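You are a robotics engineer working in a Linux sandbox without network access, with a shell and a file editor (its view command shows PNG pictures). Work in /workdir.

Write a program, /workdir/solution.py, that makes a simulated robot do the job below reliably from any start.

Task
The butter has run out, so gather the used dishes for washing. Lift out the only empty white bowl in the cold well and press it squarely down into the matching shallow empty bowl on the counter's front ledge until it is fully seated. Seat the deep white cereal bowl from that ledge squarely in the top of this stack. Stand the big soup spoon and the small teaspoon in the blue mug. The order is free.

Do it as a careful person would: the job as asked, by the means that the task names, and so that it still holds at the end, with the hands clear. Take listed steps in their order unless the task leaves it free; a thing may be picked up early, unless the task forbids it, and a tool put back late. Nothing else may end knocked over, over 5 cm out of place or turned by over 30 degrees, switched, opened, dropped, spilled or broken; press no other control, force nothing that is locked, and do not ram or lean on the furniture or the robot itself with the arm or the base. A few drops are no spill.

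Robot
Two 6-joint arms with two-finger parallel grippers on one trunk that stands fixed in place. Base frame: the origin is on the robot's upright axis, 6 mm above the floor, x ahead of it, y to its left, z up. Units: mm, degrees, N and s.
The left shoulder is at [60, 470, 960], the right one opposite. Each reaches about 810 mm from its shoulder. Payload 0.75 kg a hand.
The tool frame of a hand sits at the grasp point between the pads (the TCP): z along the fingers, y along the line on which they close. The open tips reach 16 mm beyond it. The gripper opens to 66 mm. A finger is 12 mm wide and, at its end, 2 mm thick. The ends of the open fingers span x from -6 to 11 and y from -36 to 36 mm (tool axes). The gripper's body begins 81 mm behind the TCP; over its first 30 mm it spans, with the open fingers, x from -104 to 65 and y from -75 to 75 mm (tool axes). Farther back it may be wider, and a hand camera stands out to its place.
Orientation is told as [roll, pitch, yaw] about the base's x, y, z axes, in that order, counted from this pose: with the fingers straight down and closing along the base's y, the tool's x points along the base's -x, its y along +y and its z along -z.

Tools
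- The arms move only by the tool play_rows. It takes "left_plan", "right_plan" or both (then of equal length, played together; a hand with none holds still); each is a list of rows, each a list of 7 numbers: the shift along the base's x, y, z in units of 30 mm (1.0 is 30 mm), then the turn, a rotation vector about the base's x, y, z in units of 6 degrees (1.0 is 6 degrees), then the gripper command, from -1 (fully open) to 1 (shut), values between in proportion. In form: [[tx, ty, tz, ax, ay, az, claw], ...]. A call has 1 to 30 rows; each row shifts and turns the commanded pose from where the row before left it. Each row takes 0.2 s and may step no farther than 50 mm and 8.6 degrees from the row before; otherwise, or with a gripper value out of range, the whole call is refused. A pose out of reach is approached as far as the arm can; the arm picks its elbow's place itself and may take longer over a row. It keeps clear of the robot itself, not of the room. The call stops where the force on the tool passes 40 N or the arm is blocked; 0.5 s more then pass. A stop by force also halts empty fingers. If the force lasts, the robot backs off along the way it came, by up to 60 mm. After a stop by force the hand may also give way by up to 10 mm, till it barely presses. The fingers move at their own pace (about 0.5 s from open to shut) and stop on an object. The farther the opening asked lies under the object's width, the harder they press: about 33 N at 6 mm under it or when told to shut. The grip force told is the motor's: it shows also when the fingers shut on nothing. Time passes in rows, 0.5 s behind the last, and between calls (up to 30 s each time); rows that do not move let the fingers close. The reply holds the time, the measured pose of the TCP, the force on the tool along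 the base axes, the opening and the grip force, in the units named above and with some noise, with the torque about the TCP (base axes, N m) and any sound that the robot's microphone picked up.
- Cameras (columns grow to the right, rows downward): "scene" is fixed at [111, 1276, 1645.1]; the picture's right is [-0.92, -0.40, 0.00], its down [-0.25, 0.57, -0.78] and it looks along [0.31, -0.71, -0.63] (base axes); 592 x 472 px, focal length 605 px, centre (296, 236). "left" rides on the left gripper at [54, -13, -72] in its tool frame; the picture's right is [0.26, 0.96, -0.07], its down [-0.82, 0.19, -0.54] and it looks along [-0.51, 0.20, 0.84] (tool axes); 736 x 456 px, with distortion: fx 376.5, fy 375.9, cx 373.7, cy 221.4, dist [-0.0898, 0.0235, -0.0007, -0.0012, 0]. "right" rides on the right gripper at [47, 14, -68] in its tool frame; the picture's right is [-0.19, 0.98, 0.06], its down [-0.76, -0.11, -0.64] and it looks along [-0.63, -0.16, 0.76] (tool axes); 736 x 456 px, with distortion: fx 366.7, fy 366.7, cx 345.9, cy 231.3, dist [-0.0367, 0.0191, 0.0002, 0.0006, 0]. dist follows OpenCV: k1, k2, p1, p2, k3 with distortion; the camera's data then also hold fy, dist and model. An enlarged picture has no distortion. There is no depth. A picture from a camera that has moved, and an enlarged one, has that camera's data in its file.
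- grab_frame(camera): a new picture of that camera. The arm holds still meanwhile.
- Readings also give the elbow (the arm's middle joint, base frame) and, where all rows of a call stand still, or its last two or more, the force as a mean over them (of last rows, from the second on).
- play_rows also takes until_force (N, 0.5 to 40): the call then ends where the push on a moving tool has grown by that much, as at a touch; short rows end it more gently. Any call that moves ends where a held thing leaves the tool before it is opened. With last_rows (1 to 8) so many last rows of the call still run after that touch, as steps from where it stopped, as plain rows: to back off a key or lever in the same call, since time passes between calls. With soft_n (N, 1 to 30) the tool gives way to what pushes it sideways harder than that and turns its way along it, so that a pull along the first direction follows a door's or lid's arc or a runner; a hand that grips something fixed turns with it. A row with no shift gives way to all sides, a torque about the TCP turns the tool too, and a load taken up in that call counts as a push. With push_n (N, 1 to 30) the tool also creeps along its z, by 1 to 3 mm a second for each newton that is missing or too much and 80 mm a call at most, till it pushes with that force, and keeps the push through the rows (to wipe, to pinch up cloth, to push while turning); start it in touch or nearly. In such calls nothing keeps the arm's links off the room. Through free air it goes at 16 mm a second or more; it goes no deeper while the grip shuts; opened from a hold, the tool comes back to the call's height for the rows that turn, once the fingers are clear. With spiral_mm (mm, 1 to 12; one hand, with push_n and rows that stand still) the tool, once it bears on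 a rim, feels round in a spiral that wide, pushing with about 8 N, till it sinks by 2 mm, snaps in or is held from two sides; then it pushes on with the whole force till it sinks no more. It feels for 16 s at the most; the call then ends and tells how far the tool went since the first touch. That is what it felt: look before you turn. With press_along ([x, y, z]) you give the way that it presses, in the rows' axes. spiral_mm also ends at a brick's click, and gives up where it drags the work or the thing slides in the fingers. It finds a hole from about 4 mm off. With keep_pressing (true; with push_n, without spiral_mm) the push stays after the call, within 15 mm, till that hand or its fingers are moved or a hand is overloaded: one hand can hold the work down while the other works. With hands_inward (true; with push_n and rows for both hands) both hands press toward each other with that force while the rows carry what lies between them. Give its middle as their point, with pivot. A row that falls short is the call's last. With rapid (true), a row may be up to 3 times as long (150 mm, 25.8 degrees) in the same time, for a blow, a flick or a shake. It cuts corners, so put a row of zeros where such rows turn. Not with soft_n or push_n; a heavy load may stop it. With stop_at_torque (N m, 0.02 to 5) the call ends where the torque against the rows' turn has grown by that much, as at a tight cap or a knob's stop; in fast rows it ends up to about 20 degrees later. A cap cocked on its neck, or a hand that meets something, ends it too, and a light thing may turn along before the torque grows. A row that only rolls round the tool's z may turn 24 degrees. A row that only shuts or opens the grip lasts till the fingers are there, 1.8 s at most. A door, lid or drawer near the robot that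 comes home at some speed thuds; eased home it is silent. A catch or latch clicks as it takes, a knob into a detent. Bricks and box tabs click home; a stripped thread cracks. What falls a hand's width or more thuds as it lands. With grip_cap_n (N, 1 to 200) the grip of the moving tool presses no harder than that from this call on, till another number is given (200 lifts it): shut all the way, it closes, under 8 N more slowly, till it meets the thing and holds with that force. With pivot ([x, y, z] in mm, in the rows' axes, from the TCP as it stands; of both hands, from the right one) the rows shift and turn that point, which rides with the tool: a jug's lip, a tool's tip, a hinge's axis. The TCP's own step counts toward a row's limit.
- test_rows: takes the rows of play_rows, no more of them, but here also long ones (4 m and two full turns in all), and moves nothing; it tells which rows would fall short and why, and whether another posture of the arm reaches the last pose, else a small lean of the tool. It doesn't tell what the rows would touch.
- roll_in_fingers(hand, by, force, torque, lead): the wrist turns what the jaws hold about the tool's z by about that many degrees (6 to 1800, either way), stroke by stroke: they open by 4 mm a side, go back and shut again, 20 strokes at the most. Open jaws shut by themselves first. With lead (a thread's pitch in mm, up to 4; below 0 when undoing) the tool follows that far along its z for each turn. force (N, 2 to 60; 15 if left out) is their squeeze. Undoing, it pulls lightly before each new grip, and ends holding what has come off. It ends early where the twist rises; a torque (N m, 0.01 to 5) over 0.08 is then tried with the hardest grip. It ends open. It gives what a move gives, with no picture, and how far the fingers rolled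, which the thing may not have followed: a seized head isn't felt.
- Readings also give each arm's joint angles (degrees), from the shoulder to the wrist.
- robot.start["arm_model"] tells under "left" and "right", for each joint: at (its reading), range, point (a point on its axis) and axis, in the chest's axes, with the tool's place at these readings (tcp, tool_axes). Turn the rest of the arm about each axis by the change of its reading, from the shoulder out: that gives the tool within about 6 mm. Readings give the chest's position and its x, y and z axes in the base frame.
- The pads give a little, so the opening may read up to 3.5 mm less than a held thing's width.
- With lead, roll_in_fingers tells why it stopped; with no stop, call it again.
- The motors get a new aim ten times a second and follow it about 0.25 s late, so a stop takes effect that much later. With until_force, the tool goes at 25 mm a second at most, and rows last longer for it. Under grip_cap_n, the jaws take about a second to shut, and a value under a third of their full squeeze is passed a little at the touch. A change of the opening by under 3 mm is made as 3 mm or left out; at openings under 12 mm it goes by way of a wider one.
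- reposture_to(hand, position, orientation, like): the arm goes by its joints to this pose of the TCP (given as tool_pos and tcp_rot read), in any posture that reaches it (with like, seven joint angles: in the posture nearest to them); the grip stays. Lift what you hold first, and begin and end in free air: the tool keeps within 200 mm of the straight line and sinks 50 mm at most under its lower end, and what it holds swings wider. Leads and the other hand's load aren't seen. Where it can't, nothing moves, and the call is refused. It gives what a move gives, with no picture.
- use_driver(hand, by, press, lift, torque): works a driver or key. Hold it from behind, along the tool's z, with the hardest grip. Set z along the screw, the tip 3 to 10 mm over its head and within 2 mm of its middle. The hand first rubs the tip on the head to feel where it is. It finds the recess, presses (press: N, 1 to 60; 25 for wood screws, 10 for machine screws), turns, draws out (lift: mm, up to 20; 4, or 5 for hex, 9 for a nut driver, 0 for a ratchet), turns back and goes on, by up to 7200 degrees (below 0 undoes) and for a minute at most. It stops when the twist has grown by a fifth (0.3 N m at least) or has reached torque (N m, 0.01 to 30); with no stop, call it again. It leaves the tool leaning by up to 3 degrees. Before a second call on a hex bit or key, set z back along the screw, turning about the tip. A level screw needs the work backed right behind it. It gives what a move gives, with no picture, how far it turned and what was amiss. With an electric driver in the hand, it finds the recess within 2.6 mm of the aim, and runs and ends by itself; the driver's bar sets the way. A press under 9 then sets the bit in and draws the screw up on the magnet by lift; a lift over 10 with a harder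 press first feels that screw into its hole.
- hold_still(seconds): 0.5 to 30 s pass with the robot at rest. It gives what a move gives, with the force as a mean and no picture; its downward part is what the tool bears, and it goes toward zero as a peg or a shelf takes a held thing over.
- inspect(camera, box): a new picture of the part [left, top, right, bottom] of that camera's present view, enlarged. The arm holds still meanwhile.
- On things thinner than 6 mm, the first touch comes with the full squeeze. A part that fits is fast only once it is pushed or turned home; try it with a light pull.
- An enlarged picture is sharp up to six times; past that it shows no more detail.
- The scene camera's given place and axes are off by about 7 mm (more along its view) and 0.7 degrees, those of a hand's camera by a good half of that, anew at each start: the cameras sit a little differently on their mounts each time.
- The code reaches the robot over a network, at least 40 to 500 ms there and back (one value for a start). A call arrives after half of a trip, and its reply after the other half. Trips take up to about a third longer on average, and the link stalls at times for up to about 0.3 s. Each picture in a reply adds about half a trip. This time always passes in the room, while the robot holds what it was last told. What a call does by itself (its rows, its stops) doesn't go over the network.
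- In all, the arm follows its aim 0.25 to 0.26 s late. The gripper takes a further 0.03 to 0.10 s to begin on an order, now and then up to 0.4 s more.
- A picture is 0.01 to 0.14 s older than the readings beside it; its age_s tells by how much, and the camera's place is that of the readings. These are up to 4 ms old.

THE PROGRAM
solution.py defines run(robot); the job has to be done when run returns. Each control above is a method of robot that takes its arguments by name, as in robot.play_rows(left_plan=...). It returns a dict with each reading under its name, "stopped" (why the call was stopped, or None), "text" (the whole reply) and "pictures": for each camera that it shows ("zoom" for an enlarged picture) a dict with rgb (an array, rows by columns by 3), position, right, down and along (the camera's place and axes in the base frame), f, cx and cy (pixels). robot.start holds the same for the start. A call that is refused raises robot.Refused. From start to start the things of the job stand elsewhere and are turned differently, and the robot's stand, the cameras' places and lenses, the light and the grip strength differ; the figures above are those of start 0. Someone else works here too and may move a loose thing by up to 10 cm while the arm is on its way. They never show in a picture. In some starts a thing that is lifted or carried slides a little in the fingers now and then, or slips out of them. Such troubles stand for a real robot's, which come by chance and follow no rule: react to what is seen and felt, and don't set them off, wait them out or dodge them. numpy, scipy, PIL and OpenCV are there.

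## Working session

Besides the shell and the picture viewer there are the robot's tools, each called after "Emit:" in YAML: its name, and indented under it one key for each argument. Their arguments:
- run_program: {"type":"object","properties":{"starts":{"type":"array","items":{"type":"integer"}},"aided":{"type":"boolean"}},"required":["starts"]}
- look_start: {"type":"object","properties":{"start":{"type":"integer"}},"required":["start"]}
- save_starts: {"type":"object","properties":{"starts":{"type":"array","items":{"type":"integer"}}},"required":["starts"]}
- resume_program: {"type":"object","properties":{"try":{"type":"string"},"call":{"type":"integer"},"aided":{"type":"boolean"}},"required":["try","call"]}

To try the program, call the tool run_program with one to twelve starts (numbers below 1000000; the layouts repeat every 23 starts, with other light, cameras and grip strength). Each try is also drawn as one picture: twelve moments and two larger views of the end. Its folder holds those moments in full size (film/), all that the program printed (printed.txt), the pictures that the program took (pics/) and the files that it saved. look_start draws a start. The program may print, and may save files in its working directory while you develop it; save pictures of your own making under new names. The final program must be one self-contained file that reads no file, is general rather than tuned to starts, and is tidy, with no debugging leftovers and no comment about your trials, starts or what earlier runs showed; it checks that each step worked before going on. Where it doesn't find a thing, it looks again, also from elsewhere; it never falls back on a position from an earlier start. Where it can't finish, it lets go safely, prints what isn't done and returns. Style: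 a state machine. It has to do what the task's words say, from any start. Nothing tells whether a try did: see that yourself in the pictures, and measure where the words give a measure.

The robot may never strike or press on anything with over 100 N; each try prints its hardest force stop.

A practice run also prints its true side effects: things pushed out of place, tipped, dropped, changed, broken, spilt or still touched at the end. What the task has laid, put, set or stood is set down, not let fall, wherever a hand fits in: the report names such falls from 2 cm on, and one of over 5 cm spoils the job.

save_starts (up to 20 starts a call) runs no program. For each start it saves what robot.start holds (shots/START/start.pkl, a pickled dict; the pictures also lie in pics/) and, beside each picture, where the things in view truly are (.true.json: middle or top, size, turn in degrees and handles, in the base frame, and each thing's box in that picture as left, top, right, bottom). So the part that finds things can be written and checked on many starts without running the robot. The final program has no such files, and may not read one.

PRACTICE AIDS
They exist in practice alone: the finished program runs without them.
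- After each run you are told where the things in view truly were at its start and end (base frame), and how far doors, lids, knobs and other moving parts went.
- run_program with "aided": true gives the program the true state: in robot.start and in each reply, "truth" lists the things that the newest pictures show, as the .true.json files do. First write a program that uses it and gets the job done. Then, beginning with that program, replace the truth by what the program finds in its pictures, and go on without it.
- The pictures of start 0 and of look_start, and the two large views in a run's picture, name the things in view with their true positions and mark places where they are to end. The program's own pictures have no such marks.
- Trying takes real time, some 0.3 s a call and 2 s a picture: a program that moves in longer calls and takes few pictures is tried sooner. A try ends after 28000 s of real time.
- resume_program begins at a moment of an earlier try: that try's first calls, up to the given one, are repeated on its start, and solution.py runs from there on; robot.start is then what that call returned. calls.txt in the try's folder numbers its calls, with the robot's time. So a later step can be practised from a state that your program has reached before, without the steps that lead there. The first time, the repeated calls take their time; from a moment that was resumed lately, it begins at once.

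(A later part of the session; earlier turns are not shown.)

View /workdir/view/a.png

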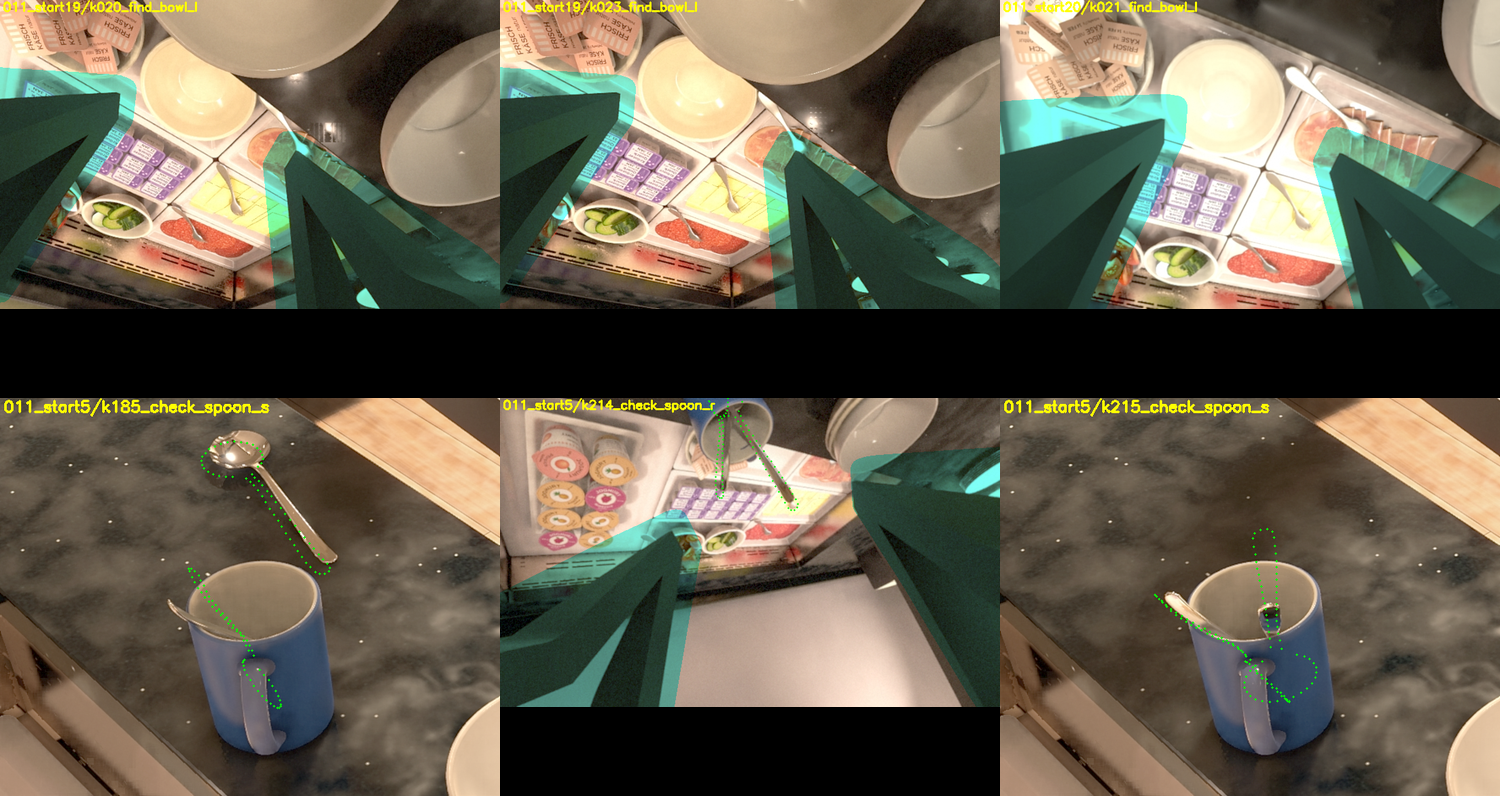

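```bash
cd /workdir && wc -l src/*.py && cat src/a_geometry.py src/b_pictures.py src/c_vessels.py
```

```text
  142 src/a_geometry.py
  131 src/b_pictures.py
  168 src/c_vessels.py
   99 src/d_spoons.py
  174 src/e_world.py
  224 src/f_arm.py
  366 src/g_room.py
  164 src/h_plans.py
  250 src/i_job.py
   90 src/z_dev.py
 1808 total
"""Gather the used dishes: stack the two bowls in the shallow one, stand both spoons in the mug.

Units are millimetres, degrees and newtons, in the robot's base frame.
"""
import contextlib
import copy
import itertools
from collections import namedtuple

import cv2
import numpy as np
from scipy.interpolate import PchipInterpolator
from scipy.ndimage import gaussian_filter1d
from scipy.spatial.transform import Rotation

# ------------------------------------------------------------------ geometry

UP = np.array([0.0, 0.0, 1.0])
FINGERS_DOWN = np.diag([-1.0, 1.0, -1.0])
SIDES = ("left", "right")


def norm(v):
    return np.linalg.norm(v, axis=-1)


def unit(v):
    v = np.asarray(v, float)
    return v / np.maximum(norm(v), 1e-9)[..., None]


def level(v):
    """The horizontal part of a vector."""
    return np.asarray(v, float) * [1, 1, 0]


def heading(degrees):
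    a = np.radians(degrees)
    return np.stack([np.cos(a), np.sin(a), np.zeros_like(a)], -1)


def bearing(v):
    return np.degrees(np.arctan2(v[1], v[0]))


def angle_between(a, b):
    return np.degrees(np.arccos(np.clip(unit(a) @ unit(b), -1, 1)))


def turn(vector):
    """Rotation matrix of a rotation vector in degrees."""
    return cv2.Rodrigues(np.radians(np.asarray(vector, float)))[0]


def turn_vector(matrix):
    return np.degrees(Rotation.from_matrix(matrix).as_rotvec())


class Pose(namedtuple("Pose", "p R")):
    """A place and three axes (the columns of R)."""

    def apply(self, points):
        return self.p + np.asarray(points, float) @ self.R.T

    def local(self, points):
        return (np.asarray(points, float) - self.p) @ self.R

    def times(self, other):
        return Pose(self.apply(other.p), self.R @ other.R)

    def inverse(self):
        return Pose(-self.p @ self.R, self.R.T)

    def shifted(self, by):
        return Pose(self.p + by, self.R)

    def towards(self, other, share):
        return Pose(self.p + share * (other.p - self.p),
                    turn(share * turn_vector(other.R @ self.R.T)) @ self.R)


def upright(point):
    return Pose(point, np.eye(3))


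class Kinematics:
    """One arm. Joints are counted so that both arms turn the same way."""

    FLANGE = np.array([[0.0, 0, 1], [0, 1, 0], [-1, 0, 0]])
    MOVING = [0, 1, 3, 4, 5, 6]

    def __init__(self, start, side):
        model = start["arm_model"][side]
        shoulder, elbow, wrist = np.array(model["point"])[[1, 3, 5]]
        self.shoulder = shoulder + start["chest position"]
        self.upper, self.fore = norm(elbow - shoulder), norm(wrist - elbow)
        self.hand = norm(model["tcp"] - wrist)
        mirror = np.sign(model["axis"][0][2])
        self.signs = np.array([mirror, 1, 1, mirror, 1, mirror])
        self.limits = np.array(model["range"])[self.MOVING]
        ahead = np.cross(model["axis"][1], UP)
        lean = np.degrees(np.arctan2((elbow - shoulder) @ ahead, (elbow - shoulder) @ UP))
        self.crank = lean - model["at"][1]

    def joints(self, reading):
        return np.array(reading)[self.MOVING] * self.signs

    def chain(self, q):
        """Tool pose, elbow and wrist at the joint angles q."""
        waist = turn([0, 0, q[0]])
        elbow = self.shoulder + (waist @ turn([0, q[1] + self.crank, 0]))[:, 2] * self.upper
        R = waist @ turn([0, q[1] + q[2] - 90, 0])
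        wrist = elbow + R[:, 0] * self.fore
        R = R @ turn([q[3], 0, 0]) @ turn([0, q[4], 0]) @ turn([q[5], 0, 0]) @ self.FLANGE
        return Pose(wrist + R[:, 2] * self.hand, R), elbow, wrist

    def forward(self, q):
        return self.chain(q)[0]

    def inverse(self, pose):
        """Joint angles, elbow up and wrist bent down; the arm is stretched if it can't reach."""
        wrist = pose.p - pose.R[:, 2] * self.hand - self.shoulder
        span = norm(wrist)

        def corner(near, far):
            cosine = (near ** 2 + span ** 2 - far ** 2) / (2 * near * span)
            return np.degrees(np.arccos(np.clip(cosine, -1, 1)))

        waist, rise = bearing(wrist), 90 - angle_between(wrist, UP)
        shoulder = 90 - rise - corner(self.upper, self.fore) - self.crank
        dip = corner(self.fore, self.upper) - rise
        M = (turn([0, 0, waist]) @ turn([0, dip, 0])).T @ pose.R @ self.FLANGE.T
        hand = np.degrees([np.arctan2(M[1, 0], -M[2, 0]), np.arccos(np.clip(M[0, 0], -1, 1)),
                           np.arctan2(M[0, 1], M[0, 2])])
        return np.array([waist, shoulder, 90 + dip - shoulder, *hand])

    def slack(self, q):
        """Degrees left to the nearest joint stop, the stretched elbow or the straight wrist."""
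        return min((q - self.limits[:, 0]).min(), (self.limits[:, 1] - q).min(),
                   q[2] - self.crank - 10, q[4] - 8)


# ------------------------------------------------------------------ pictures

# A finger's cross-sections in the tool frame: z, x from and to, y from and to (beyond half the gap).
FINGER = np.array([[16, -4, 9, 0, 3], [-45, -23, 27, 6, 28], [-80, -19, 21, 9, 30]], float)


def finger_sections(gap, count):
    """Corners of `count` cross-sections of each finger, shaped (finger, section, corner, xyz)."""
    zs = np.linspace(FINGER[0, 0], FINGER[-1, 0], count)
    cuts = np.column_stack([np.interp(-zs, -FINGER[:, 0], column) for column in FINGER.T])
    finger = cuts[:, [[1, 3, 0], [1, 4, 0], [2, 3, 0], [2, 4, 0]]] + [0, gap / 2, 0]
    return np.array([finger, finger * [1, -1, 1]])


def blur(image, sigma):
    return cv2.GaussianBlur(image, (0, 0), sigma)


class Picture:
    """An image with its camera. `told` is the camera's pose as read, `pose` the best estimate."""

    def __init__(self, data, camera, tool=None, joints=None, gap=None):
        self.camera, self.tool, self.joints = camera, tool, joints
        self.rgb = np.asarray(data["rgb"], np.float32)
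        self.tone = np.sqrt(self.rgb + 4)
        self.soft = blur(self.tone, 0.7)
        u, _, vt = np.linalg.svd(np.column_stack([data["right"], data["down"], data["along"]]))
        self.pose = self.told = Pose(np.array(data["position"], float), u @ vt)
        self.focal = np.array([data["f"], data.get("fy", data["f"])], float)
        self.middle = np.array([data["cx"], data["cy"]]) - 0.5
        self.dist = np.array(data.get("dist", np.zeros(5)), float)
        self.size = np.array(self.rgb.shape[1::-1])
        self.free = np.ones(self.rgb.shape[:2], np.float32)
        if tool is not None:
            for finger in tool.apply(finger_sections(gap, 16)):
                for piece in zip(finger, finger[1:]):
                    self.hide(np.vstack(piece))
            self.free = cv2.erode(self.free, cv2.getStructuringElement(cv2.MORPH_ELLIPSE, (33, 33)))

    def hide(self, points):
        """Marks what lies behind the hull of these points as not seen."""
        pixels = np.clip(self.project(points), -4000, 4000).astype(np.int32)
        cv2.fillConvexPoly(self.free, cv2.convexHull(pixels), 0)

    def hide_balls(self, balls):
        for ball in balls:
            pixel = np.clip(self.project(ball[:3]), -4000, 4000).astype(int)
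            cv2.circle(self.free, pixel.tolist(), int(min(ball[3] / self.pixel_size(ball[:3]), 500)), 0, -1)

    def without(self, hulls):
        """A copy in which these hulls hide what lies behind them."""
        other = copy.copy(self)
        other.free = self.free.copy()
        for points in hulls:
            ahead = points[self.pose.local(points)[:, 2] > 0.4 * norm(points - self.pose.p)]
            if len(ahead) > 2:
                other.hide(ahead)
        return other

    def project(self, points):
        local = self.pose.local(points)
        depth = np.maximum(local[..., 2], 1e-2)
        x, y = local[..., 0] / depth, local[..., 1] / depth
        k1, k2, p1, p2, k3 = self.dist
        r2 = np.minimum(x * x + y * y, 3)
        gain = 1 + r2 * (k1 + r2 * (k2 + r2 * k3)) + np.where(r2 < 3, 2 * (p1 * y + p2 * x), 0)
        return np.stack([x * gain + p2 * r2, y * gain + p1 * r2], -1) * self.focal + self.middle

    def sample(self, image, points):
        """Values of one of this picture's images at points in the room."""
        pixels = np.clip(self.project(points), -9, 9999).astype(np.float32)
        grid = pixels.reshape(-1, pixels.shape[-2], 2)
        values = cv2.remap(image, grid, None, cv2.INTER_LINEAR)
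        return values.reshape(pixels.shape[:-1] + image.shape[2:])

    def sees(self, points):
        return self.sample(self.free, points) > 0.99

    def pixel_size(self, point):
        return max(self.pose.local(point)[2], 1) / self.focal[0]

    def onto(self, points, z):
        """Where the lines of sight through these points meet the height z."""
        rays = points - self.pose.p
        return self.pose.p + rays * ((z - self.pose.p[2]) / rays[..., 2:])


def plane_grid(centre, half, step):
    """A level square of points; rows run along x and columns along y."""
    ticks = np.arange(-(half // step), half // step + 1) * step
    x, y = np.meshgrid(ticks, ticks, indexing="ij")
    return centre + np.stack([x, y, np.zeros_like(x)], -1)


def edge_field(picture, grid, floor):
    """Edge directions over a plane grid, as doubled-angle vectors no longer than one."""
    tone = blur(picture.sample(picture.tone, grid), 0.7)
    gx, gy = np.gradient(tone, axis=(0, 1))
    xx, yy, xy = (gx * gx).mean(2), (gy * gy).mean(2), (gx * gy).mean(2)
    seen = cv2.erode(picture.sees(grid).astype(np.float32), np.ones((5, 5)))
    energy = (xx + yy) * seen
    weight = seen / (energy + 0.5 * blur(energy, 4) + floor ** 2)
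    return np.dstack([(xx - yy) * weight, 2 * xy * weight])


def doubled(normals):
    n = unit(normals[..., :2])
    return np.stack([n[..., 0] ** 2 - n[..., 1] ** 2, 2 * n[..., 0] * n[..., 1]], -1)


def match_outline(field, cells, normals):
    """How well an outline (in cells from its middle) fits the edge field at every cell."""
    cells = np.rint(cells[:, :2]).astype(int)
    half = np.abs(cells).max(0)
    kernel = np.zeros((*(2 * half + 1), 2), np.float32)
    np.add.at(kernel, tuple((cells + half).T), doubled(normals) / len(cells))
    return sum(cv2.filter2D(field[..., k], -1, kernel[..., k], borderType=cv2.BORDER_CONSTANT)
               for k in (0, 1))


def peaks(score, spacing, count):
    """Cells of the highest local maxima."""
    tops = np.argwhere((score >= cv2.dilate(score, np.ones((spacing, spacing)))) & (score > 0))
    return [tuple(cell) for cell in tops[np.argsort(-score[tuple(tops.T)])[:count]]]


def blueness(rgb):
    red, green, blue = np.moveaxis(rgb, -1, 0)
    return np.minimum(blue - red, 2 * (blue - green)) / (blue + red + 16) * (green > 0.9 * red)


# ------------------------------------------------------------------ bowls and mug in pictures

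AROUND = heading(np.arange(0, 360, 3.0))


class Vessel:
    """The shape of something round. Its place is the middle of its rim."""

    def __init__(self, radius, height, lip, wall=(), slant=0.0, nesting=0.0):
        self.radius, self.height, self.depth = radius, height, height - 6
        self.slant = slant  # of the wall just under the rim
        self.nesting = nesting  # how far its rim stands over that of a shallow bowl in which it is seated
        bend = np.radians(np.linspace(-60, 170, 24))
        rings = [np.column_stack([radius - lip + lip * np.cos(bend), lip * np.sin(bend) - lip])]
        if wall:
            levels = np.linspace(-height, -2 * lip, len(wall) + 1)
            z = np.linspace(levels[0], levels[-1], 25)
            rings.append(np.column_stack([PchipInterpolator(levels, [*wall, radius - 0.6 * lip])(z), z]))
        self.profile = np.vstack(rings)
        radii = [*(wall or [radius]), radius]
        self.skin = np.vstack([AROUND[::5] * r + UP * z
                               for r, z in zip(radii, np.linspace(-height, 0, len(radii)))])

    def nested_in(self, lower):
        """The shape of the stack that it makes when seated in another."""
        stack = copy.copy(self)
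        stack.height = lower.height + self.nesting
        stack.profile = np.vstack([self.profile, lower.profile - [0, self.nesting]])
        stack.skin = np.vstack([self.skin, lower.skin - UP * self.nesting])
        return stack

    def outline(self, pose, eye):
        """Points of the outline as seen from `eye`, and their outward normals."""
        eye = pose.local(eye)
        r, z = self.profile.T
        slope = np.arctan2(r - (AROUND @ eye)[:, None], eye[2] - z)
        ring, slope = slope.argmax(1), slope.max(1)[:, None]
        points = AROUND * r[ring, None] + UP * z[ring, None]
        return pose.apply(points), (AROUND * np.cos(slope) + UP * np.sin(slope)) @ pose.R.T


SHALLOW = Vessel(75.8, 49.5, 2.8, (31, 48.2, 58.5, 66.3), 26, 8)
DEEP = Vessel(75.0, 68.5, 1.0, (34, 49.9, 63.8, 71.5), 18, 25)
MUG = Vessel(39.0, 95.0, 0.5)

# A vessel as one picture shows it. `support` is the share of the seen outline that has an edge on it,
# `seen` the share in view; the misfit of a small change d (shift, tilt) is `gain @ d - rest`.
Fit = namedtuple("Fit", "pose support seen gain rest")


def edge_offsets(picture, points, normals, reach, pixel):
    """For each outline point: how far out the clearest edge lies, its strength, and if it is seen."""
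    step = max(pixel / 2, reach / 24)
    offsets = np.arange(-int(reach / step) - 2, int(reach / step) + 3) * step
    lines = points[:, None] + normals[:, None] * offsets[:, None]
    along = unit(np.roll(points, 1, 0) - np.roll(points, -1, 0))[:, None]
    tone = np.mean([picture.sample(picture.tone, lines + along * s) for s in (-1.2, 0, 1.2)], 0)
    strength = norm(gaussian_filter1d(tone, 1.3, axis=1, order=1, mode="nearest"))
    crest = (strength[:, 1:-1] >= strength[:, :-2]) & (strength[:, 1:-1] > strength[:, 2:])
    best = 1 + (crest * (strength * np.exp(-0.7 * (offsets / reach) ** 2))[:, 1:-1]).argmax(1)
    before, at, after = (strength[np.arange(len(points)), best + k] for k in (-1, 0, 1))
    between = np.clip(0.5 * (before - after) / np.minimum(before - 2 * at + after, -1e-6), -1, 1)
    return offsets[best] + between * step, at * pixel / step, picture.sees(lines).all(1)


def fit_vessel(picture, shape, guess, reach=7.0, shift=(60, 60, 40), tilt=2.0, pivot=None):
    """Snaps a shape to the edges round a pose that may be off by `shift`, and by `tilt` about a pivot."""
    pivot = guess.p if pivot is None else pivot
    pixel = picture.pixel_size(guess.p)
    noise = max(0.5 * pixel, 0.3)
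    prior = np.diag(np.array([*shift, tilt, tilt]) ** -2.0)
    pose, state = guess, np.zeros(5)
    for share in (1, 0.7, 0.5, 0.3, 0.2, 0.2):
        width = max(reach * share, 2.2 * pixel, 1.5)
        points, normals = shape.outline(pose, picture.pose.p)
        offsets, strength, seen = edge_offsets(picture, points, normals, width, pixel)
        usable = seen & (strength > 0.08)
        if usable.sum() < 20:
            return None
        levers = np.cross(points - pivot - state[:3], normals)
        slopes, change = np.column_stack([normals, np.radians(levers[:, :2])]), np.zeros(5)
        for scale in np.geomspace(width / 2, max(noise, width / 8), 6):
            weight = usable / (1 + ((offsets - slopes @ change) / scale) ** 2) ** 2 / (3 * noise) ** 2
            change = np.linalg.solve(slopes.T * weight @ slopes + prior,
                                     slopes.T * weight @ offsets - prior @ state)
        state += change
        pose = Pose(pivot + state[:3], turn([*state[3:], 0])).times(guess.shifted(-pivot))
    misfit = offsets - slopes @ change
    basis, gain = np.linalg.qr(slopes * np.sqrt(weight)[:, None])
    support = (usable & (np.abs(misfit) < 1.5 * noise)).sum() / seen.sum()
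    return Fit(pose, support, seen.mean(), gain, basis.T @ (misfit * np.sqrt(weight)))


def fit_tilted(picture, shape, guess, pivot, shift):
    """The best fit of a shape that may have swung any way about a pivot, or None."""
    swings = np.vstack([np.zeros(3), 7 * AROUND[::20], 15 * AROUND[::12], 24 * AROUND[::8]])
    fits = [fit_vessel(picture, shape, Pose(pivot, turn(swing)).times(guess.shifted(-pivot)), 9, shift, 8, pivot)
            for swing in swings]
    return max((fit for fit in fits if fit and fit.seen > 0.3 and fit.support > 0.5),
               key=lambda fit: (fit.support - 0.3) * fit.seen, default=None)


def ring_candidates(picture, shape, centre, half, rise, count):
    """Likely rim middles within `half` of centre and `rise` of its height, with scores, best first."""
    step = max(shape.radius / 45, 0.8 * picture.pixel_size(centre))
    grid = plane_grid(centre, half + 1.2 * shape.radius, step)
    field = blur(edge_field(picture, grid, 0.08), 1.0)
    drop = picture.pose.p[2] - centre[2]
    if drop < 2 * rise + 20:
        return []
    rises = np.linspace(-rise, rise, 2 * int(rise / drop * shape.radius / step + 0.5) + 1)
    rises -= rises.mean()
    scores = np.array([match_outline(field, AROUND * shape.radius * drop / (drop - r) / step, AROUND)
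                       for r in rises])
    best = scores.max(0) * (np.abs(grid - centre).max(2) <= half)
    return [(best[cell], picture.onto(grid[cell], centre[2] + rises[scores[:, cell[0], cell[1]].argmax()]))
            for cell in peaks(best, int(0.5 * shape.radius / step), count)]


def rings(centre, radii):
    return centre + np.asarray(radii, float)[:, None, None] * AROUND


def seen_colours(picture, points):
    return picture.sample(picture.rgb, points)[picture.sees(points)]


def roughness(picture, shape, rim):
    """How patchy a bowl's inside is: small for an empty one."""
    points = rings(rim, np.linspace(0.1, 0.85, 12) * shape.radius)
    shade, seen = np.log(picture.sample(picture.rgb, points) + 8), picture.sees(points)
    pairs = seen & np.roll(seen, 4, 1)
    return np.abs(shade - np.roll(shade, 4, 1))[pairs].mean() if pairs.any() else 1.0


def bowls_in(picture, shapes, centre, half):
    """Bowls with rims at about the height of centre, as (score, fit, empty), best first."""
    found = []
    for score, rim in ring_candidates(picture, shapes[0], centre, half, 30, 8):
        fits = [fit_vessel(picture, shape, upright(rim)) for shape in shapes if score > 0.25]
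        fit = max(filter(None, fits), key=lambda f: f.support, default=None)
        if fit and fit.seen > 0.55 and abs(fit.pose.p[2] - centre[2]) < 60:
            empty = roughness(picture, shapes[0], fit.pose.p) < 0.11
            found.append((score / fit.seen * (1 + fit.support) / 2, fit, empty))
    return sorted(found, key=lambda entry: -entry[0])


def wall_blueness(picture, rim):
    facing = heading(bearing(picture.pose.p - rim) + np.arange(-60, 61, 10.0)) * MUG.radius
    colours = seen_colours(picture, rim + facing - UP * np.arange(20, 85, 10)[:, None, None])
    return np.median(blueness(colours)) if len(colours) else 0.0


def mug_in(picture, centre, half):
    """The fit of the mug-sized ring with the bluest wall under it, or None."""
    grid = plane_grid(centre - UP * MUG.height / 2, half, 6.0)
    blue = blur(np.maximum(blueness(picture.sample(blur(picture.rgb, 1.5), grid)), 0), 3)
    best, best_score = None, 0.03
    for cell in peaks(blue, 21, 4):
        for score, rim in ring_candidates(picture, MUG, grid[cell] + UP * MUG.height / 2, 70, 25, 2):
            fit = fit_vessel(picture, MUG, upright(rim), 5.0)
            if fit and fit.seen > 0.55 and fit.support > 0.55:
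                score *= fit.support * (wall_blueness(picture, fit.pose.p) + 0.05)
                if score > best_score:
                    best, best_score = fit, score
    return best
```

```bash
cd /workdir && cat src/e_world.py src/f_arm.py
```

```text
# ------------------------------------------------------------------ what is known of the room

COUNTER_GUESS = 900.0
WELL_GUESS = -135.0

Sighting = namedtuple("Sighting", "camera told joints pose place size fit whiten")


class Survey:
    """Places of the vessels and the errors of arms and cameras, fitted together to all sightings."""

    def __init__(self, kinematics):
        self.kinematics = kinematics
        self.value, self.prior, self.sightings = {}, {}, []
        self.add("counter", [COUNTER_GUESS], 25)
        self.add("scene", np.zeros(6), [7, 7, 12, 0.7, 0.7, 0.7])
        for side in SIDES:
            self.add(side, np.zeros(6), [2.5, 2.5, 3.5, 0.35, 0.35, 0.35])
            self.add((side, "joints"), np.zeros(6), 2.5)
            self.add((side, "shoulder"), np.zeros(3), 3)

    def add(self, key, guess, spread):
        self.value[key] = np.array(guess, float)
        self.prior[key] = (self.value[key].copy(), np.broadcast_to(spread, len(guess)).astype(float))

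    @property
    def counter(self):
        return self.value["counter"][0]

    def correction(self, side, joints):
        """What takes a pose as read at these joint angles to where it truly is."""
        arm = self.kinematics[side]
        true = arm.forward(joints + self.value[side, "joints"]).shifted(self.value[side, "shoulder"])
        return true.times(arm.forward(joints).inverse())

    def camera_pose(self, shot):
        error = self.value[shot.camera]
        pose = shot.told.times(Pose(error[:3], turn(error[3:])))
        return pose if shot.camera == "scene" else self.correction(shot.camera, shot.joints).times(pose)

    def note(self, picture, fit, place, size):
        depth_doubt = (fit.pose.p - picture.pose.p) * picture.pixel_size(fit.pose.p) / 150
        wobble = np.column_stack([fit.gain * [0.7, 0.7, 0.7, 1, 1], fit.gain[:, :3] @ depth_doubt])
        whiten = np.linalg.inv(np.linalg.cholesky(np.eye(5) + wobble @ wobble.T))
        self.sightings.append(Sighting(picture.camera, picture.told, picture.joints, picture.pose,
                                       place, size, fit, whiten))
        return self.sightings[-1]

    def difference(self, sighting):
        """Shift and tilt from a vessel as sighted to where it is held to be."""
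        camera, then, fit = self.camera_pose(sighting), sighting.pose, sighting.fit
        rim = self.value[sighting.place] + UP * self.counter
        shift = then.apply(camera.local(rim) / (1 + self.value[sighting.size] / 100)) - fit.pose.p
        lean = np.degrees(then.R @ camera.R[2] - fit.pose.R[:, 2])
        return np.array([*shift, -lean[1], lean[0]])

    def misfit(self, sighting):
        return sighting.whiten @ (sighting.fit.gain @ self.difference(sighting) - sighting.fit.rest)

    def solve(self, rounds=3):
        ends = np.cumsum([len(v) for v in self.value.values()])
        slots = {key: np.arange(end - len(v), end) for (key, v), end in zip(self.value.items(), ends)}
        guess, spread = (np.concatenate(part) for part in zip(*self.prior.values()))
        for tolerance in np.geomspace(12, 4, rounds):
            normal = np.diag(spread ** -2)
            pull = normal @ (np.concatenate(list(self.value.values())) - guess)
            for sighting in self.sightings:
                keys = [key for key in ("counter", sighting.place, sighting.size, sighting.camera,
                                        (sighting.camera, "joints"), (sighting.camera, "shoulder"))
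                        if key in self.value]
                misfit, slopes = self.misfit(sighting), []
                for key in keys:
                    for k in range(len(self.value[key])):
                        self.value[key][k] += 1e-3
                        slopes.append((self.misfit(sighting) - misfit) * 1e3)
                        self.value[key][k] -= 1e-3
                slopes, at = np.array(slopes), np.concatenate([slots[key] for key in keys])
                weight = 1 / (1 + misfit @ misfit / tolerance ** 2)
                normal[np.ix_(at, at)] += weight * slopes @ slopes.T
                pull[at] += weight * slopes @ misfit
            change = np.linalg.solve(normal, pull)
            for key, at in slots.items():
                self.value[key] -= change[at]


class Dish:
    """A bowl or the mug. Each time it comes to stand somewhere, its place is estimated anew."""

    def __init__(self, survey, name, shape, foot=0.0):
        self.survey, self.name, self.shape = survey, name, shape
        self.place, self.known = (name, 0), False
        survey.add(name, [0], 1.0)
        survey.add(self.place, UP * (foot + shape.height), 1.0)

    def put(self, rim, height, spread):
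        """Starts anew from a rim seen there, and `height` above the counter give or take `spread`."""
        self.place, self.known = (self.name, self.place[1] + 1), True
        self.survey.add(self.place, level(rim) + UP * height, [100, 100, spread])

    def stand_on_counter(self):
        self.survey.add(self.place, level(self.rim) + UP * self.shape.height, [100, 100, 0.7])

    @property
    def height(self):
        return self.survey.value[self.place][2]

    @property
    def rim(self):
        return self.survey.value[self.place] + UP * self.survey.counter

    @property
    def hull(self):
        return self.rim + self.shape.skin

    def note(self, picture, fit):
        return self.survey.note(picture, fit, self.place, self.name)


class Spoon:
    """A spoon; its pose is None while it isn't known where it is."""

    def __init__(self, name, shape):
        self.name, self.shape, self.pose, self.in_mug = name, shape, None, False
        self.missed_at = []

    @property
    def hull(self):
        return self.pose.apply(self.shape.outline + 4 * self.shape.normals)

    @property
    def rod(self):
        return Rod(*self.pose.apply([self.shape.handle_point(0), self.shape.tip]), 2 if self.in_mug else 12)


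class Drum(namedtuple("Drum", "top radius")):
    """An upright cylinder from `top` downward."""

    def distance(self, points):
        out, above = norm(level(points - self.top)) - self.radius, points[..., 2] - self.top[2]
        return np.where((out > 0) & (above > 0), np.hypot(out, above), np.maximum(out, above))


class Rod(namedtuple("Rod", "start end radius")):
    def distance(self, points):
        span = self.end - self.start
        share = np.clip((points - self.start) @ span / (span @ span), 0, 1)
        return norm(points - self.start - share[..., None] * span) - self.radius


class Counter(namedtuple("Counter", "edge inward")):
    """The top with its well: a point on the well's near edge, and the way across that edge."""

    LEDGE_DEPTH = 290
    WELL_SIDE = 300

    @property
    def along(self):
        return np.cross(UP, self.inward)

    def beyond_edge(self, points):
        return (points - self.edge) @ self.inward

    def over_well(self, points):
        return np.minimum(self.beyond_edge(points), self.WELL_SIDE - np.abs((points - self.edge) @ self.along))

    def bears(self, points):
        """Whether the top lies under these points, give or take a little."""
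        return (self.over_well(points) < 15) & (self.beyond_edge(points) > -self.LEDGE_DEPTH - 25)

    def distance(self, points):
        inside, above = self.over_well(points), points[..., 2] - self.edge[2]
        return np.where(inside > 0, np.hypot(inside, np.maximum(above, 0)), np.maximum(above, inside))


# ------------------------------------------------------------------ one arm

FULL_GAP = 66.0
TIP = 16.0
NO_LOAD = np.zeros((0, 3))


class Setback(Exception):
    """A step did not work out; the state machine looks again."""


class Slip(Setback):
    """What the fingers held is gone."""


def balls(xs, ys, zs, radius):
    return [[*point, radius] for point in itertools.product(xs, ys, zs)]


def placed(some_balls, pose):
    return np.column_stack([pose.apply(some_balls[:, :3]), some_balls[:, 3]])


# Balls (x, y, z, radius) that fill the gripper without its fingers: rail, plate, motor and bracket.
GRIPPER = np.array(balls([-6, 6], np.linspace(-65, 65, 9), [-87], 13) + balls([-25, 25], [-15, 15], [-95], 9)
                   + balls([-28, -3], [0], [-114], 21) + balls([-58], [0], [-122], 16)
                   + balls([-97], [-10, 10], [-112], 17) + balls([-78], [-10, 10], [-120], 16))
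# The same for the link behind it, which does not roll with the tool.
WRIST = np.array(balls([0], [-14, 14], [-150, -175, -200], 20) + balls([-24], [0], [-150], 21))


class Arm:
    """Moves one arm between true poses. `obstacles(side)` gives what is in its way, by name."""

    def __init__(self, robot, side, survey, obstacles):
        self.robot, self.side, self.survey, self.obstacles = robot, side, survey, obstacles
        self.kinematics = survey.kinematics[side]
        self.opening = FULL_GAP
        self.lead = np.zeros(6)  # which way each motor is pulling against its friction, from -1 to 1
        self.load = NO_LOAD  # points all over what the fingers hold, in the tool frame
        self.read(robot.start)
        self.lens = Picture(robot.start["pictures"][side], side, self.told, self.told_joints, FULL_GAP)
        self.mount = self.told.inverse().times(self.lens.told)
        self.gripper = np.vstack([GRIPPER, [*self.mount.apply([0, 0, -9]), 13]])

    def read(self, reply):
        turned = Rotation.from_euler("xyz", reply[f"{self.side}_tcp_rot"], degrees=True).as_matrix()
        self.told = Pose(np.array(reply[f"{self.side}_tool_pos"], float), turned @ FINGERS_DOWN)
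        self.told_joints = self.kinematics.joints(reply[f"{self.side}_joint angles"])
        self.force = np.array(reply[f"{self.side}_force"], float)
        self.gap = reply[f"{self.side}_finger_gap"]

    @property
    def pose(self):
        return self.survey.correction(self.side, self.told_joints).times(self.told)

    def joints_at(self, pose):
        """The joint readings at which the tool truly has this pose."""
        errors = self.survey.value
        return self.kinematics.inverse(pose.shifted(-errors[self.side, "shoulder"])) - errors[self.side, "joints"]

    def pose_at(self, joints):
        return self.survey.correction(self.side, joints).times(self.kinematics.forward(joints))

    def slack(self, *poses):
        return min(self.kinematics.slack(self.joints_at(pose)) for pose in poses)

    def bearing_to(self, point):
        return bearing(point - self.kinematics.shoulder)

    def distance_to(self, point):
        return norm(level(point - self.kinematics.shoulder))

    def body(self, pose):
        """Balls that fill the gripper, the wrist and the forearm."""
        _, elbow, wrist = self.kinematics.chain(self.kinematics.inverse(pose))
        hinge = unit(np.cross(wrist - elbow, pose.R[:, 2]))
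        frame = Pose(pose.p, np.column_stack([np.cross(hinge, pose.R[:, 2]), hinge, pose.R[:, 2]]))
        forearm = np.column_stack([np.linspace(elbow, wrist, 13)[:-1], np.full(12, 27)])
        return np.vstack([placed(self.gripper, pose), placed(WRIST, frame), forearm])

    def clearance(self, poses, obstacles, gap=None, touching=()):
        """Least distance to the obstacles, for each pose. Fingers and load may meet those in `touching`."""
        fingers = finger_sections(self.gap if gap is None else gap, 7).reshape(-1, 3)
        held = np.pad(np.vstack([fingers, self.load]), ((0, 0), (0, 1)))
        parts = np.array([np.vstack([placed(held, pose), self.body(pose)]) for pose in poses])
        least = np.full(len(poses), np.inf)
        for name, thing in obstacles.items():
            gaps = thing.distance(parts[..., :3]) - parts[..., 3]
            least = np.minimum(least, gaps[:, len(held) if name in touching else 0:].min(1))
        return least

    def aim(self, joints):
        """The pose to command so that the soft joints come to rest at these readings."""
        reach = self.distance_to(self.kinematics.chain(joints)[2]) / 600
        sag = np.array([0, 2.0 * reach - 0.3, 0.3, 0, 0, 0])
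        friction = np.array([0.12, 0.4 + 0.6 * reach, 0.3, 0.2, 0.2, 0.2])
        return self.kinematics.forward(joints + self.lead * friction - sag)

    def play(self, poses, rest=0, **options):
        """Plays rows through these poses, then `rest` still rows. Returns why it stopped, or None."""
        claw = 1 - 2 * self.opening / FULL_GAP
        rows, joints = [], self.kinematics.inverse(self.told)
        before = self.aim(joints)
        for wanted in map(self.joints_at, poses):
            self.lead = np.clip(self.lead + (wanted - joints) / 0.3, -1, 1)
            pose = self.aim(wanted)
            shift, spin = pose.p - before.p, turn_vector(pose.R @ before.R.T)
            count = int(max(norm(shift) / 45, norm(spin) / 8)) + 1
            rows += [[*(shift / count / 30), *(spin / count / 6), claw]] * count
            joints, before = wanted, pose
        rows = np.array(rows + [[0, 0, 0, 0, 0, 0, claw]] * rest, float).tolist()
        for first in range(0, len(rows), 30):
            reply = self.robot.play_rows(**{f"{self.side}_plan": rows[first:first + 30]}, **options)
            self.read(reply)
            if len(self.load) and self.gap < 0.8:
                raise Slip(f"the {self.side} hand has lost its hold")
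            if reply["stopped"]:
                self.lead = np.array([0, 1, 1, 0, 0, 0])
                return reply["stopped"]
        return None

    def grip(self, opening, **options):
        self.opening = opening
        self.play([], rest=3, **options)

    def line(self, goal, step=15.0, **options):
        start = self.pose
        count = int(max(norm(goal.p - start.p), 4 * norm(turn_vector(goal.R @ start.R.T))) / step) + 1
        return self.play([start.towards(goal, (k + 1) / count) for k in range(count)], **options)

    def settle(self, goal, within=1.5, step=15.0):
        """Goes straight to a pose and corrects for the soft joints until it is there."""
        for _ in range(6):
            self.line(goal, step)
            if norm(goal.p - self.pose.p) < within and norm(turn_vector(goal.R @ self.pose.R.T)) < within:
                return
        if norm(goal.p - self.pose.p) > within + 8:
            raise Setback(f"the {self.side} hand is held up")

    def lower(self, goal, heights):
        """Comes down over a pose in stages. Returns False as soon as something holds the tool up."""
        for height in heights:
            for _ in range(2):
                self.line(self.raised(goal, height), 20)
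                if self.pose.p[2] - goal.p[2] < 1.1 * height + 5:
                    break
            else:
                return False
        return True

    def press(self, force, seconds):
        """Creeps straight down until the tool bears on something with that force."""
        return self.play([], rest=round(seconds / 0.2), push_n=force, press_along=[0, 0, -1])

    def lift(self, heights):
        start = self.pose
        for height in heights:
            self.line(self.raised(start, height), 12)
        return self.pose.p[2] - start.p[2]

    def let_go(self, opening, back):
        """Opens the fingers a little and draws them back along themselves."""
        self.load = NO_LOAD
        self.grip(opening)
        self.line(self.pose.shifted(-self.pose.R[:, 2] * back), 6)

    def route(self, goal, margin):
        """Poses on the lowest way to goal that keeps `margin` from things, or None."""
        start, obstacles = self.pose, self.obstacles(self.side)
        first, last = self.joints_at(start), self.joints_at(goal)
        count = int(max(np.abs(last - first).max() / 6, norm(goal.p - start.p) / 22)) + 2
        shares = np.linspace(0, 1, count)
        swing = [self.pose_at(first + share * (last - first)) for share in shares]
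        straight = [Pose(start.p + share * (goal.p - start.p), pose.R) for share, pose in zip(shares, swing)]
        at_ends = self.clearance([start, goal], obstacles)
        for lift, way in itertools.product((0, 20, 45, 75, 110, 160, 220), (straight, swing)):
            ramp = np.arange(0, lift, 20)
            poses = ([self.raised(start, by) for by in ramp] + [self.raised(pose, lift) for pose in way]
                     + [self.raised(goal, by) for by in ramp[::-1]])
            joints = np.array([self.joints_at(pose) for pose in poses])
            steps = np.arange(len(poses))
            wanted = np.minimum(margin, np.minimum(at_ends[0] + 3 * steps, at_ends[1] + 3 * steps[::-1]) - 4)
            if (self.slack(*poses) > min(self.slack(start, goal), 3) - 2
                    and np.abs(np.diff(joints, axis=0)).max() < 25
                    and (self.clearance(poses, obstacles) >= wanted).all()):
                return poses[1:]
        return None

    def raised(self, pose, by):
        """A pose that much higher, with the fingers tipped outward if the arm needs that to get there."""
        across, wanted = heading(self.bearing_to(pose.p) - 90), min(self.slack(pose), 3)
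        for tip in range(0, 50, 2):
            higher = Pose(pose.p + UP * by, turn(across * tip) @ pose.R)
            if self.slack(higher) >= wanted - 1e-6:
                break
        return higher

    def view_of(self, target, distance, yaw=0.0, outward=10.0, leftward=0.0, margin=45.0):
        """The safe pose nearest to the one asked for that has target in the clear part of the picture."""
        obstacles, facing = self.obstacles(self.side), turn([0, 0, self.bearing_to(target)])
        above_fingers = self.mount.R @ [0, -0.21, 1]
        aim = turn([0, np.degrees(np.arctan2(-above_fingers[0], above_fingers[2])), 0]) @ FINGERS_DOWN
        changes = np.array(list(itertools.product((0, -35, 35, 70, 120), (0, -25, 25, -50, 50, -90, 90),
                                                  range(-30, 51, 10), (0, -15, 15))))
        for change in changes[np.argsort(norm(changes / [40, 25, 10, 15]))]:
            far, spin, out, left = change + [distance, yaw, outward, leftward]
            sight = facing @ turn([left, -out, 0])
            R = sight @ turn([0, 0, spin]) @ aim
            pose = Pose(target + sight[:, 2] * far - R @ self.mount.p, R)
            if self.slack(pose) > 7 and self.clearance([pose], obstacles)[0] > margin:
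                return pose
        raise Setback(f"the {self.side} camera can't be brought over there")

    def travel(self, goal, margin=30.0):
        for _ in range(3):
            poses = self.route(goal, margin) or self.route(goal, margin / 2)
            if not poses:
                raise Setback(f"no clear way for the {self.side} arm")
            if not self.play(poses, rest=1):
                return
        raise Setback(f"the {self.side} arm is stopped on its way")
```

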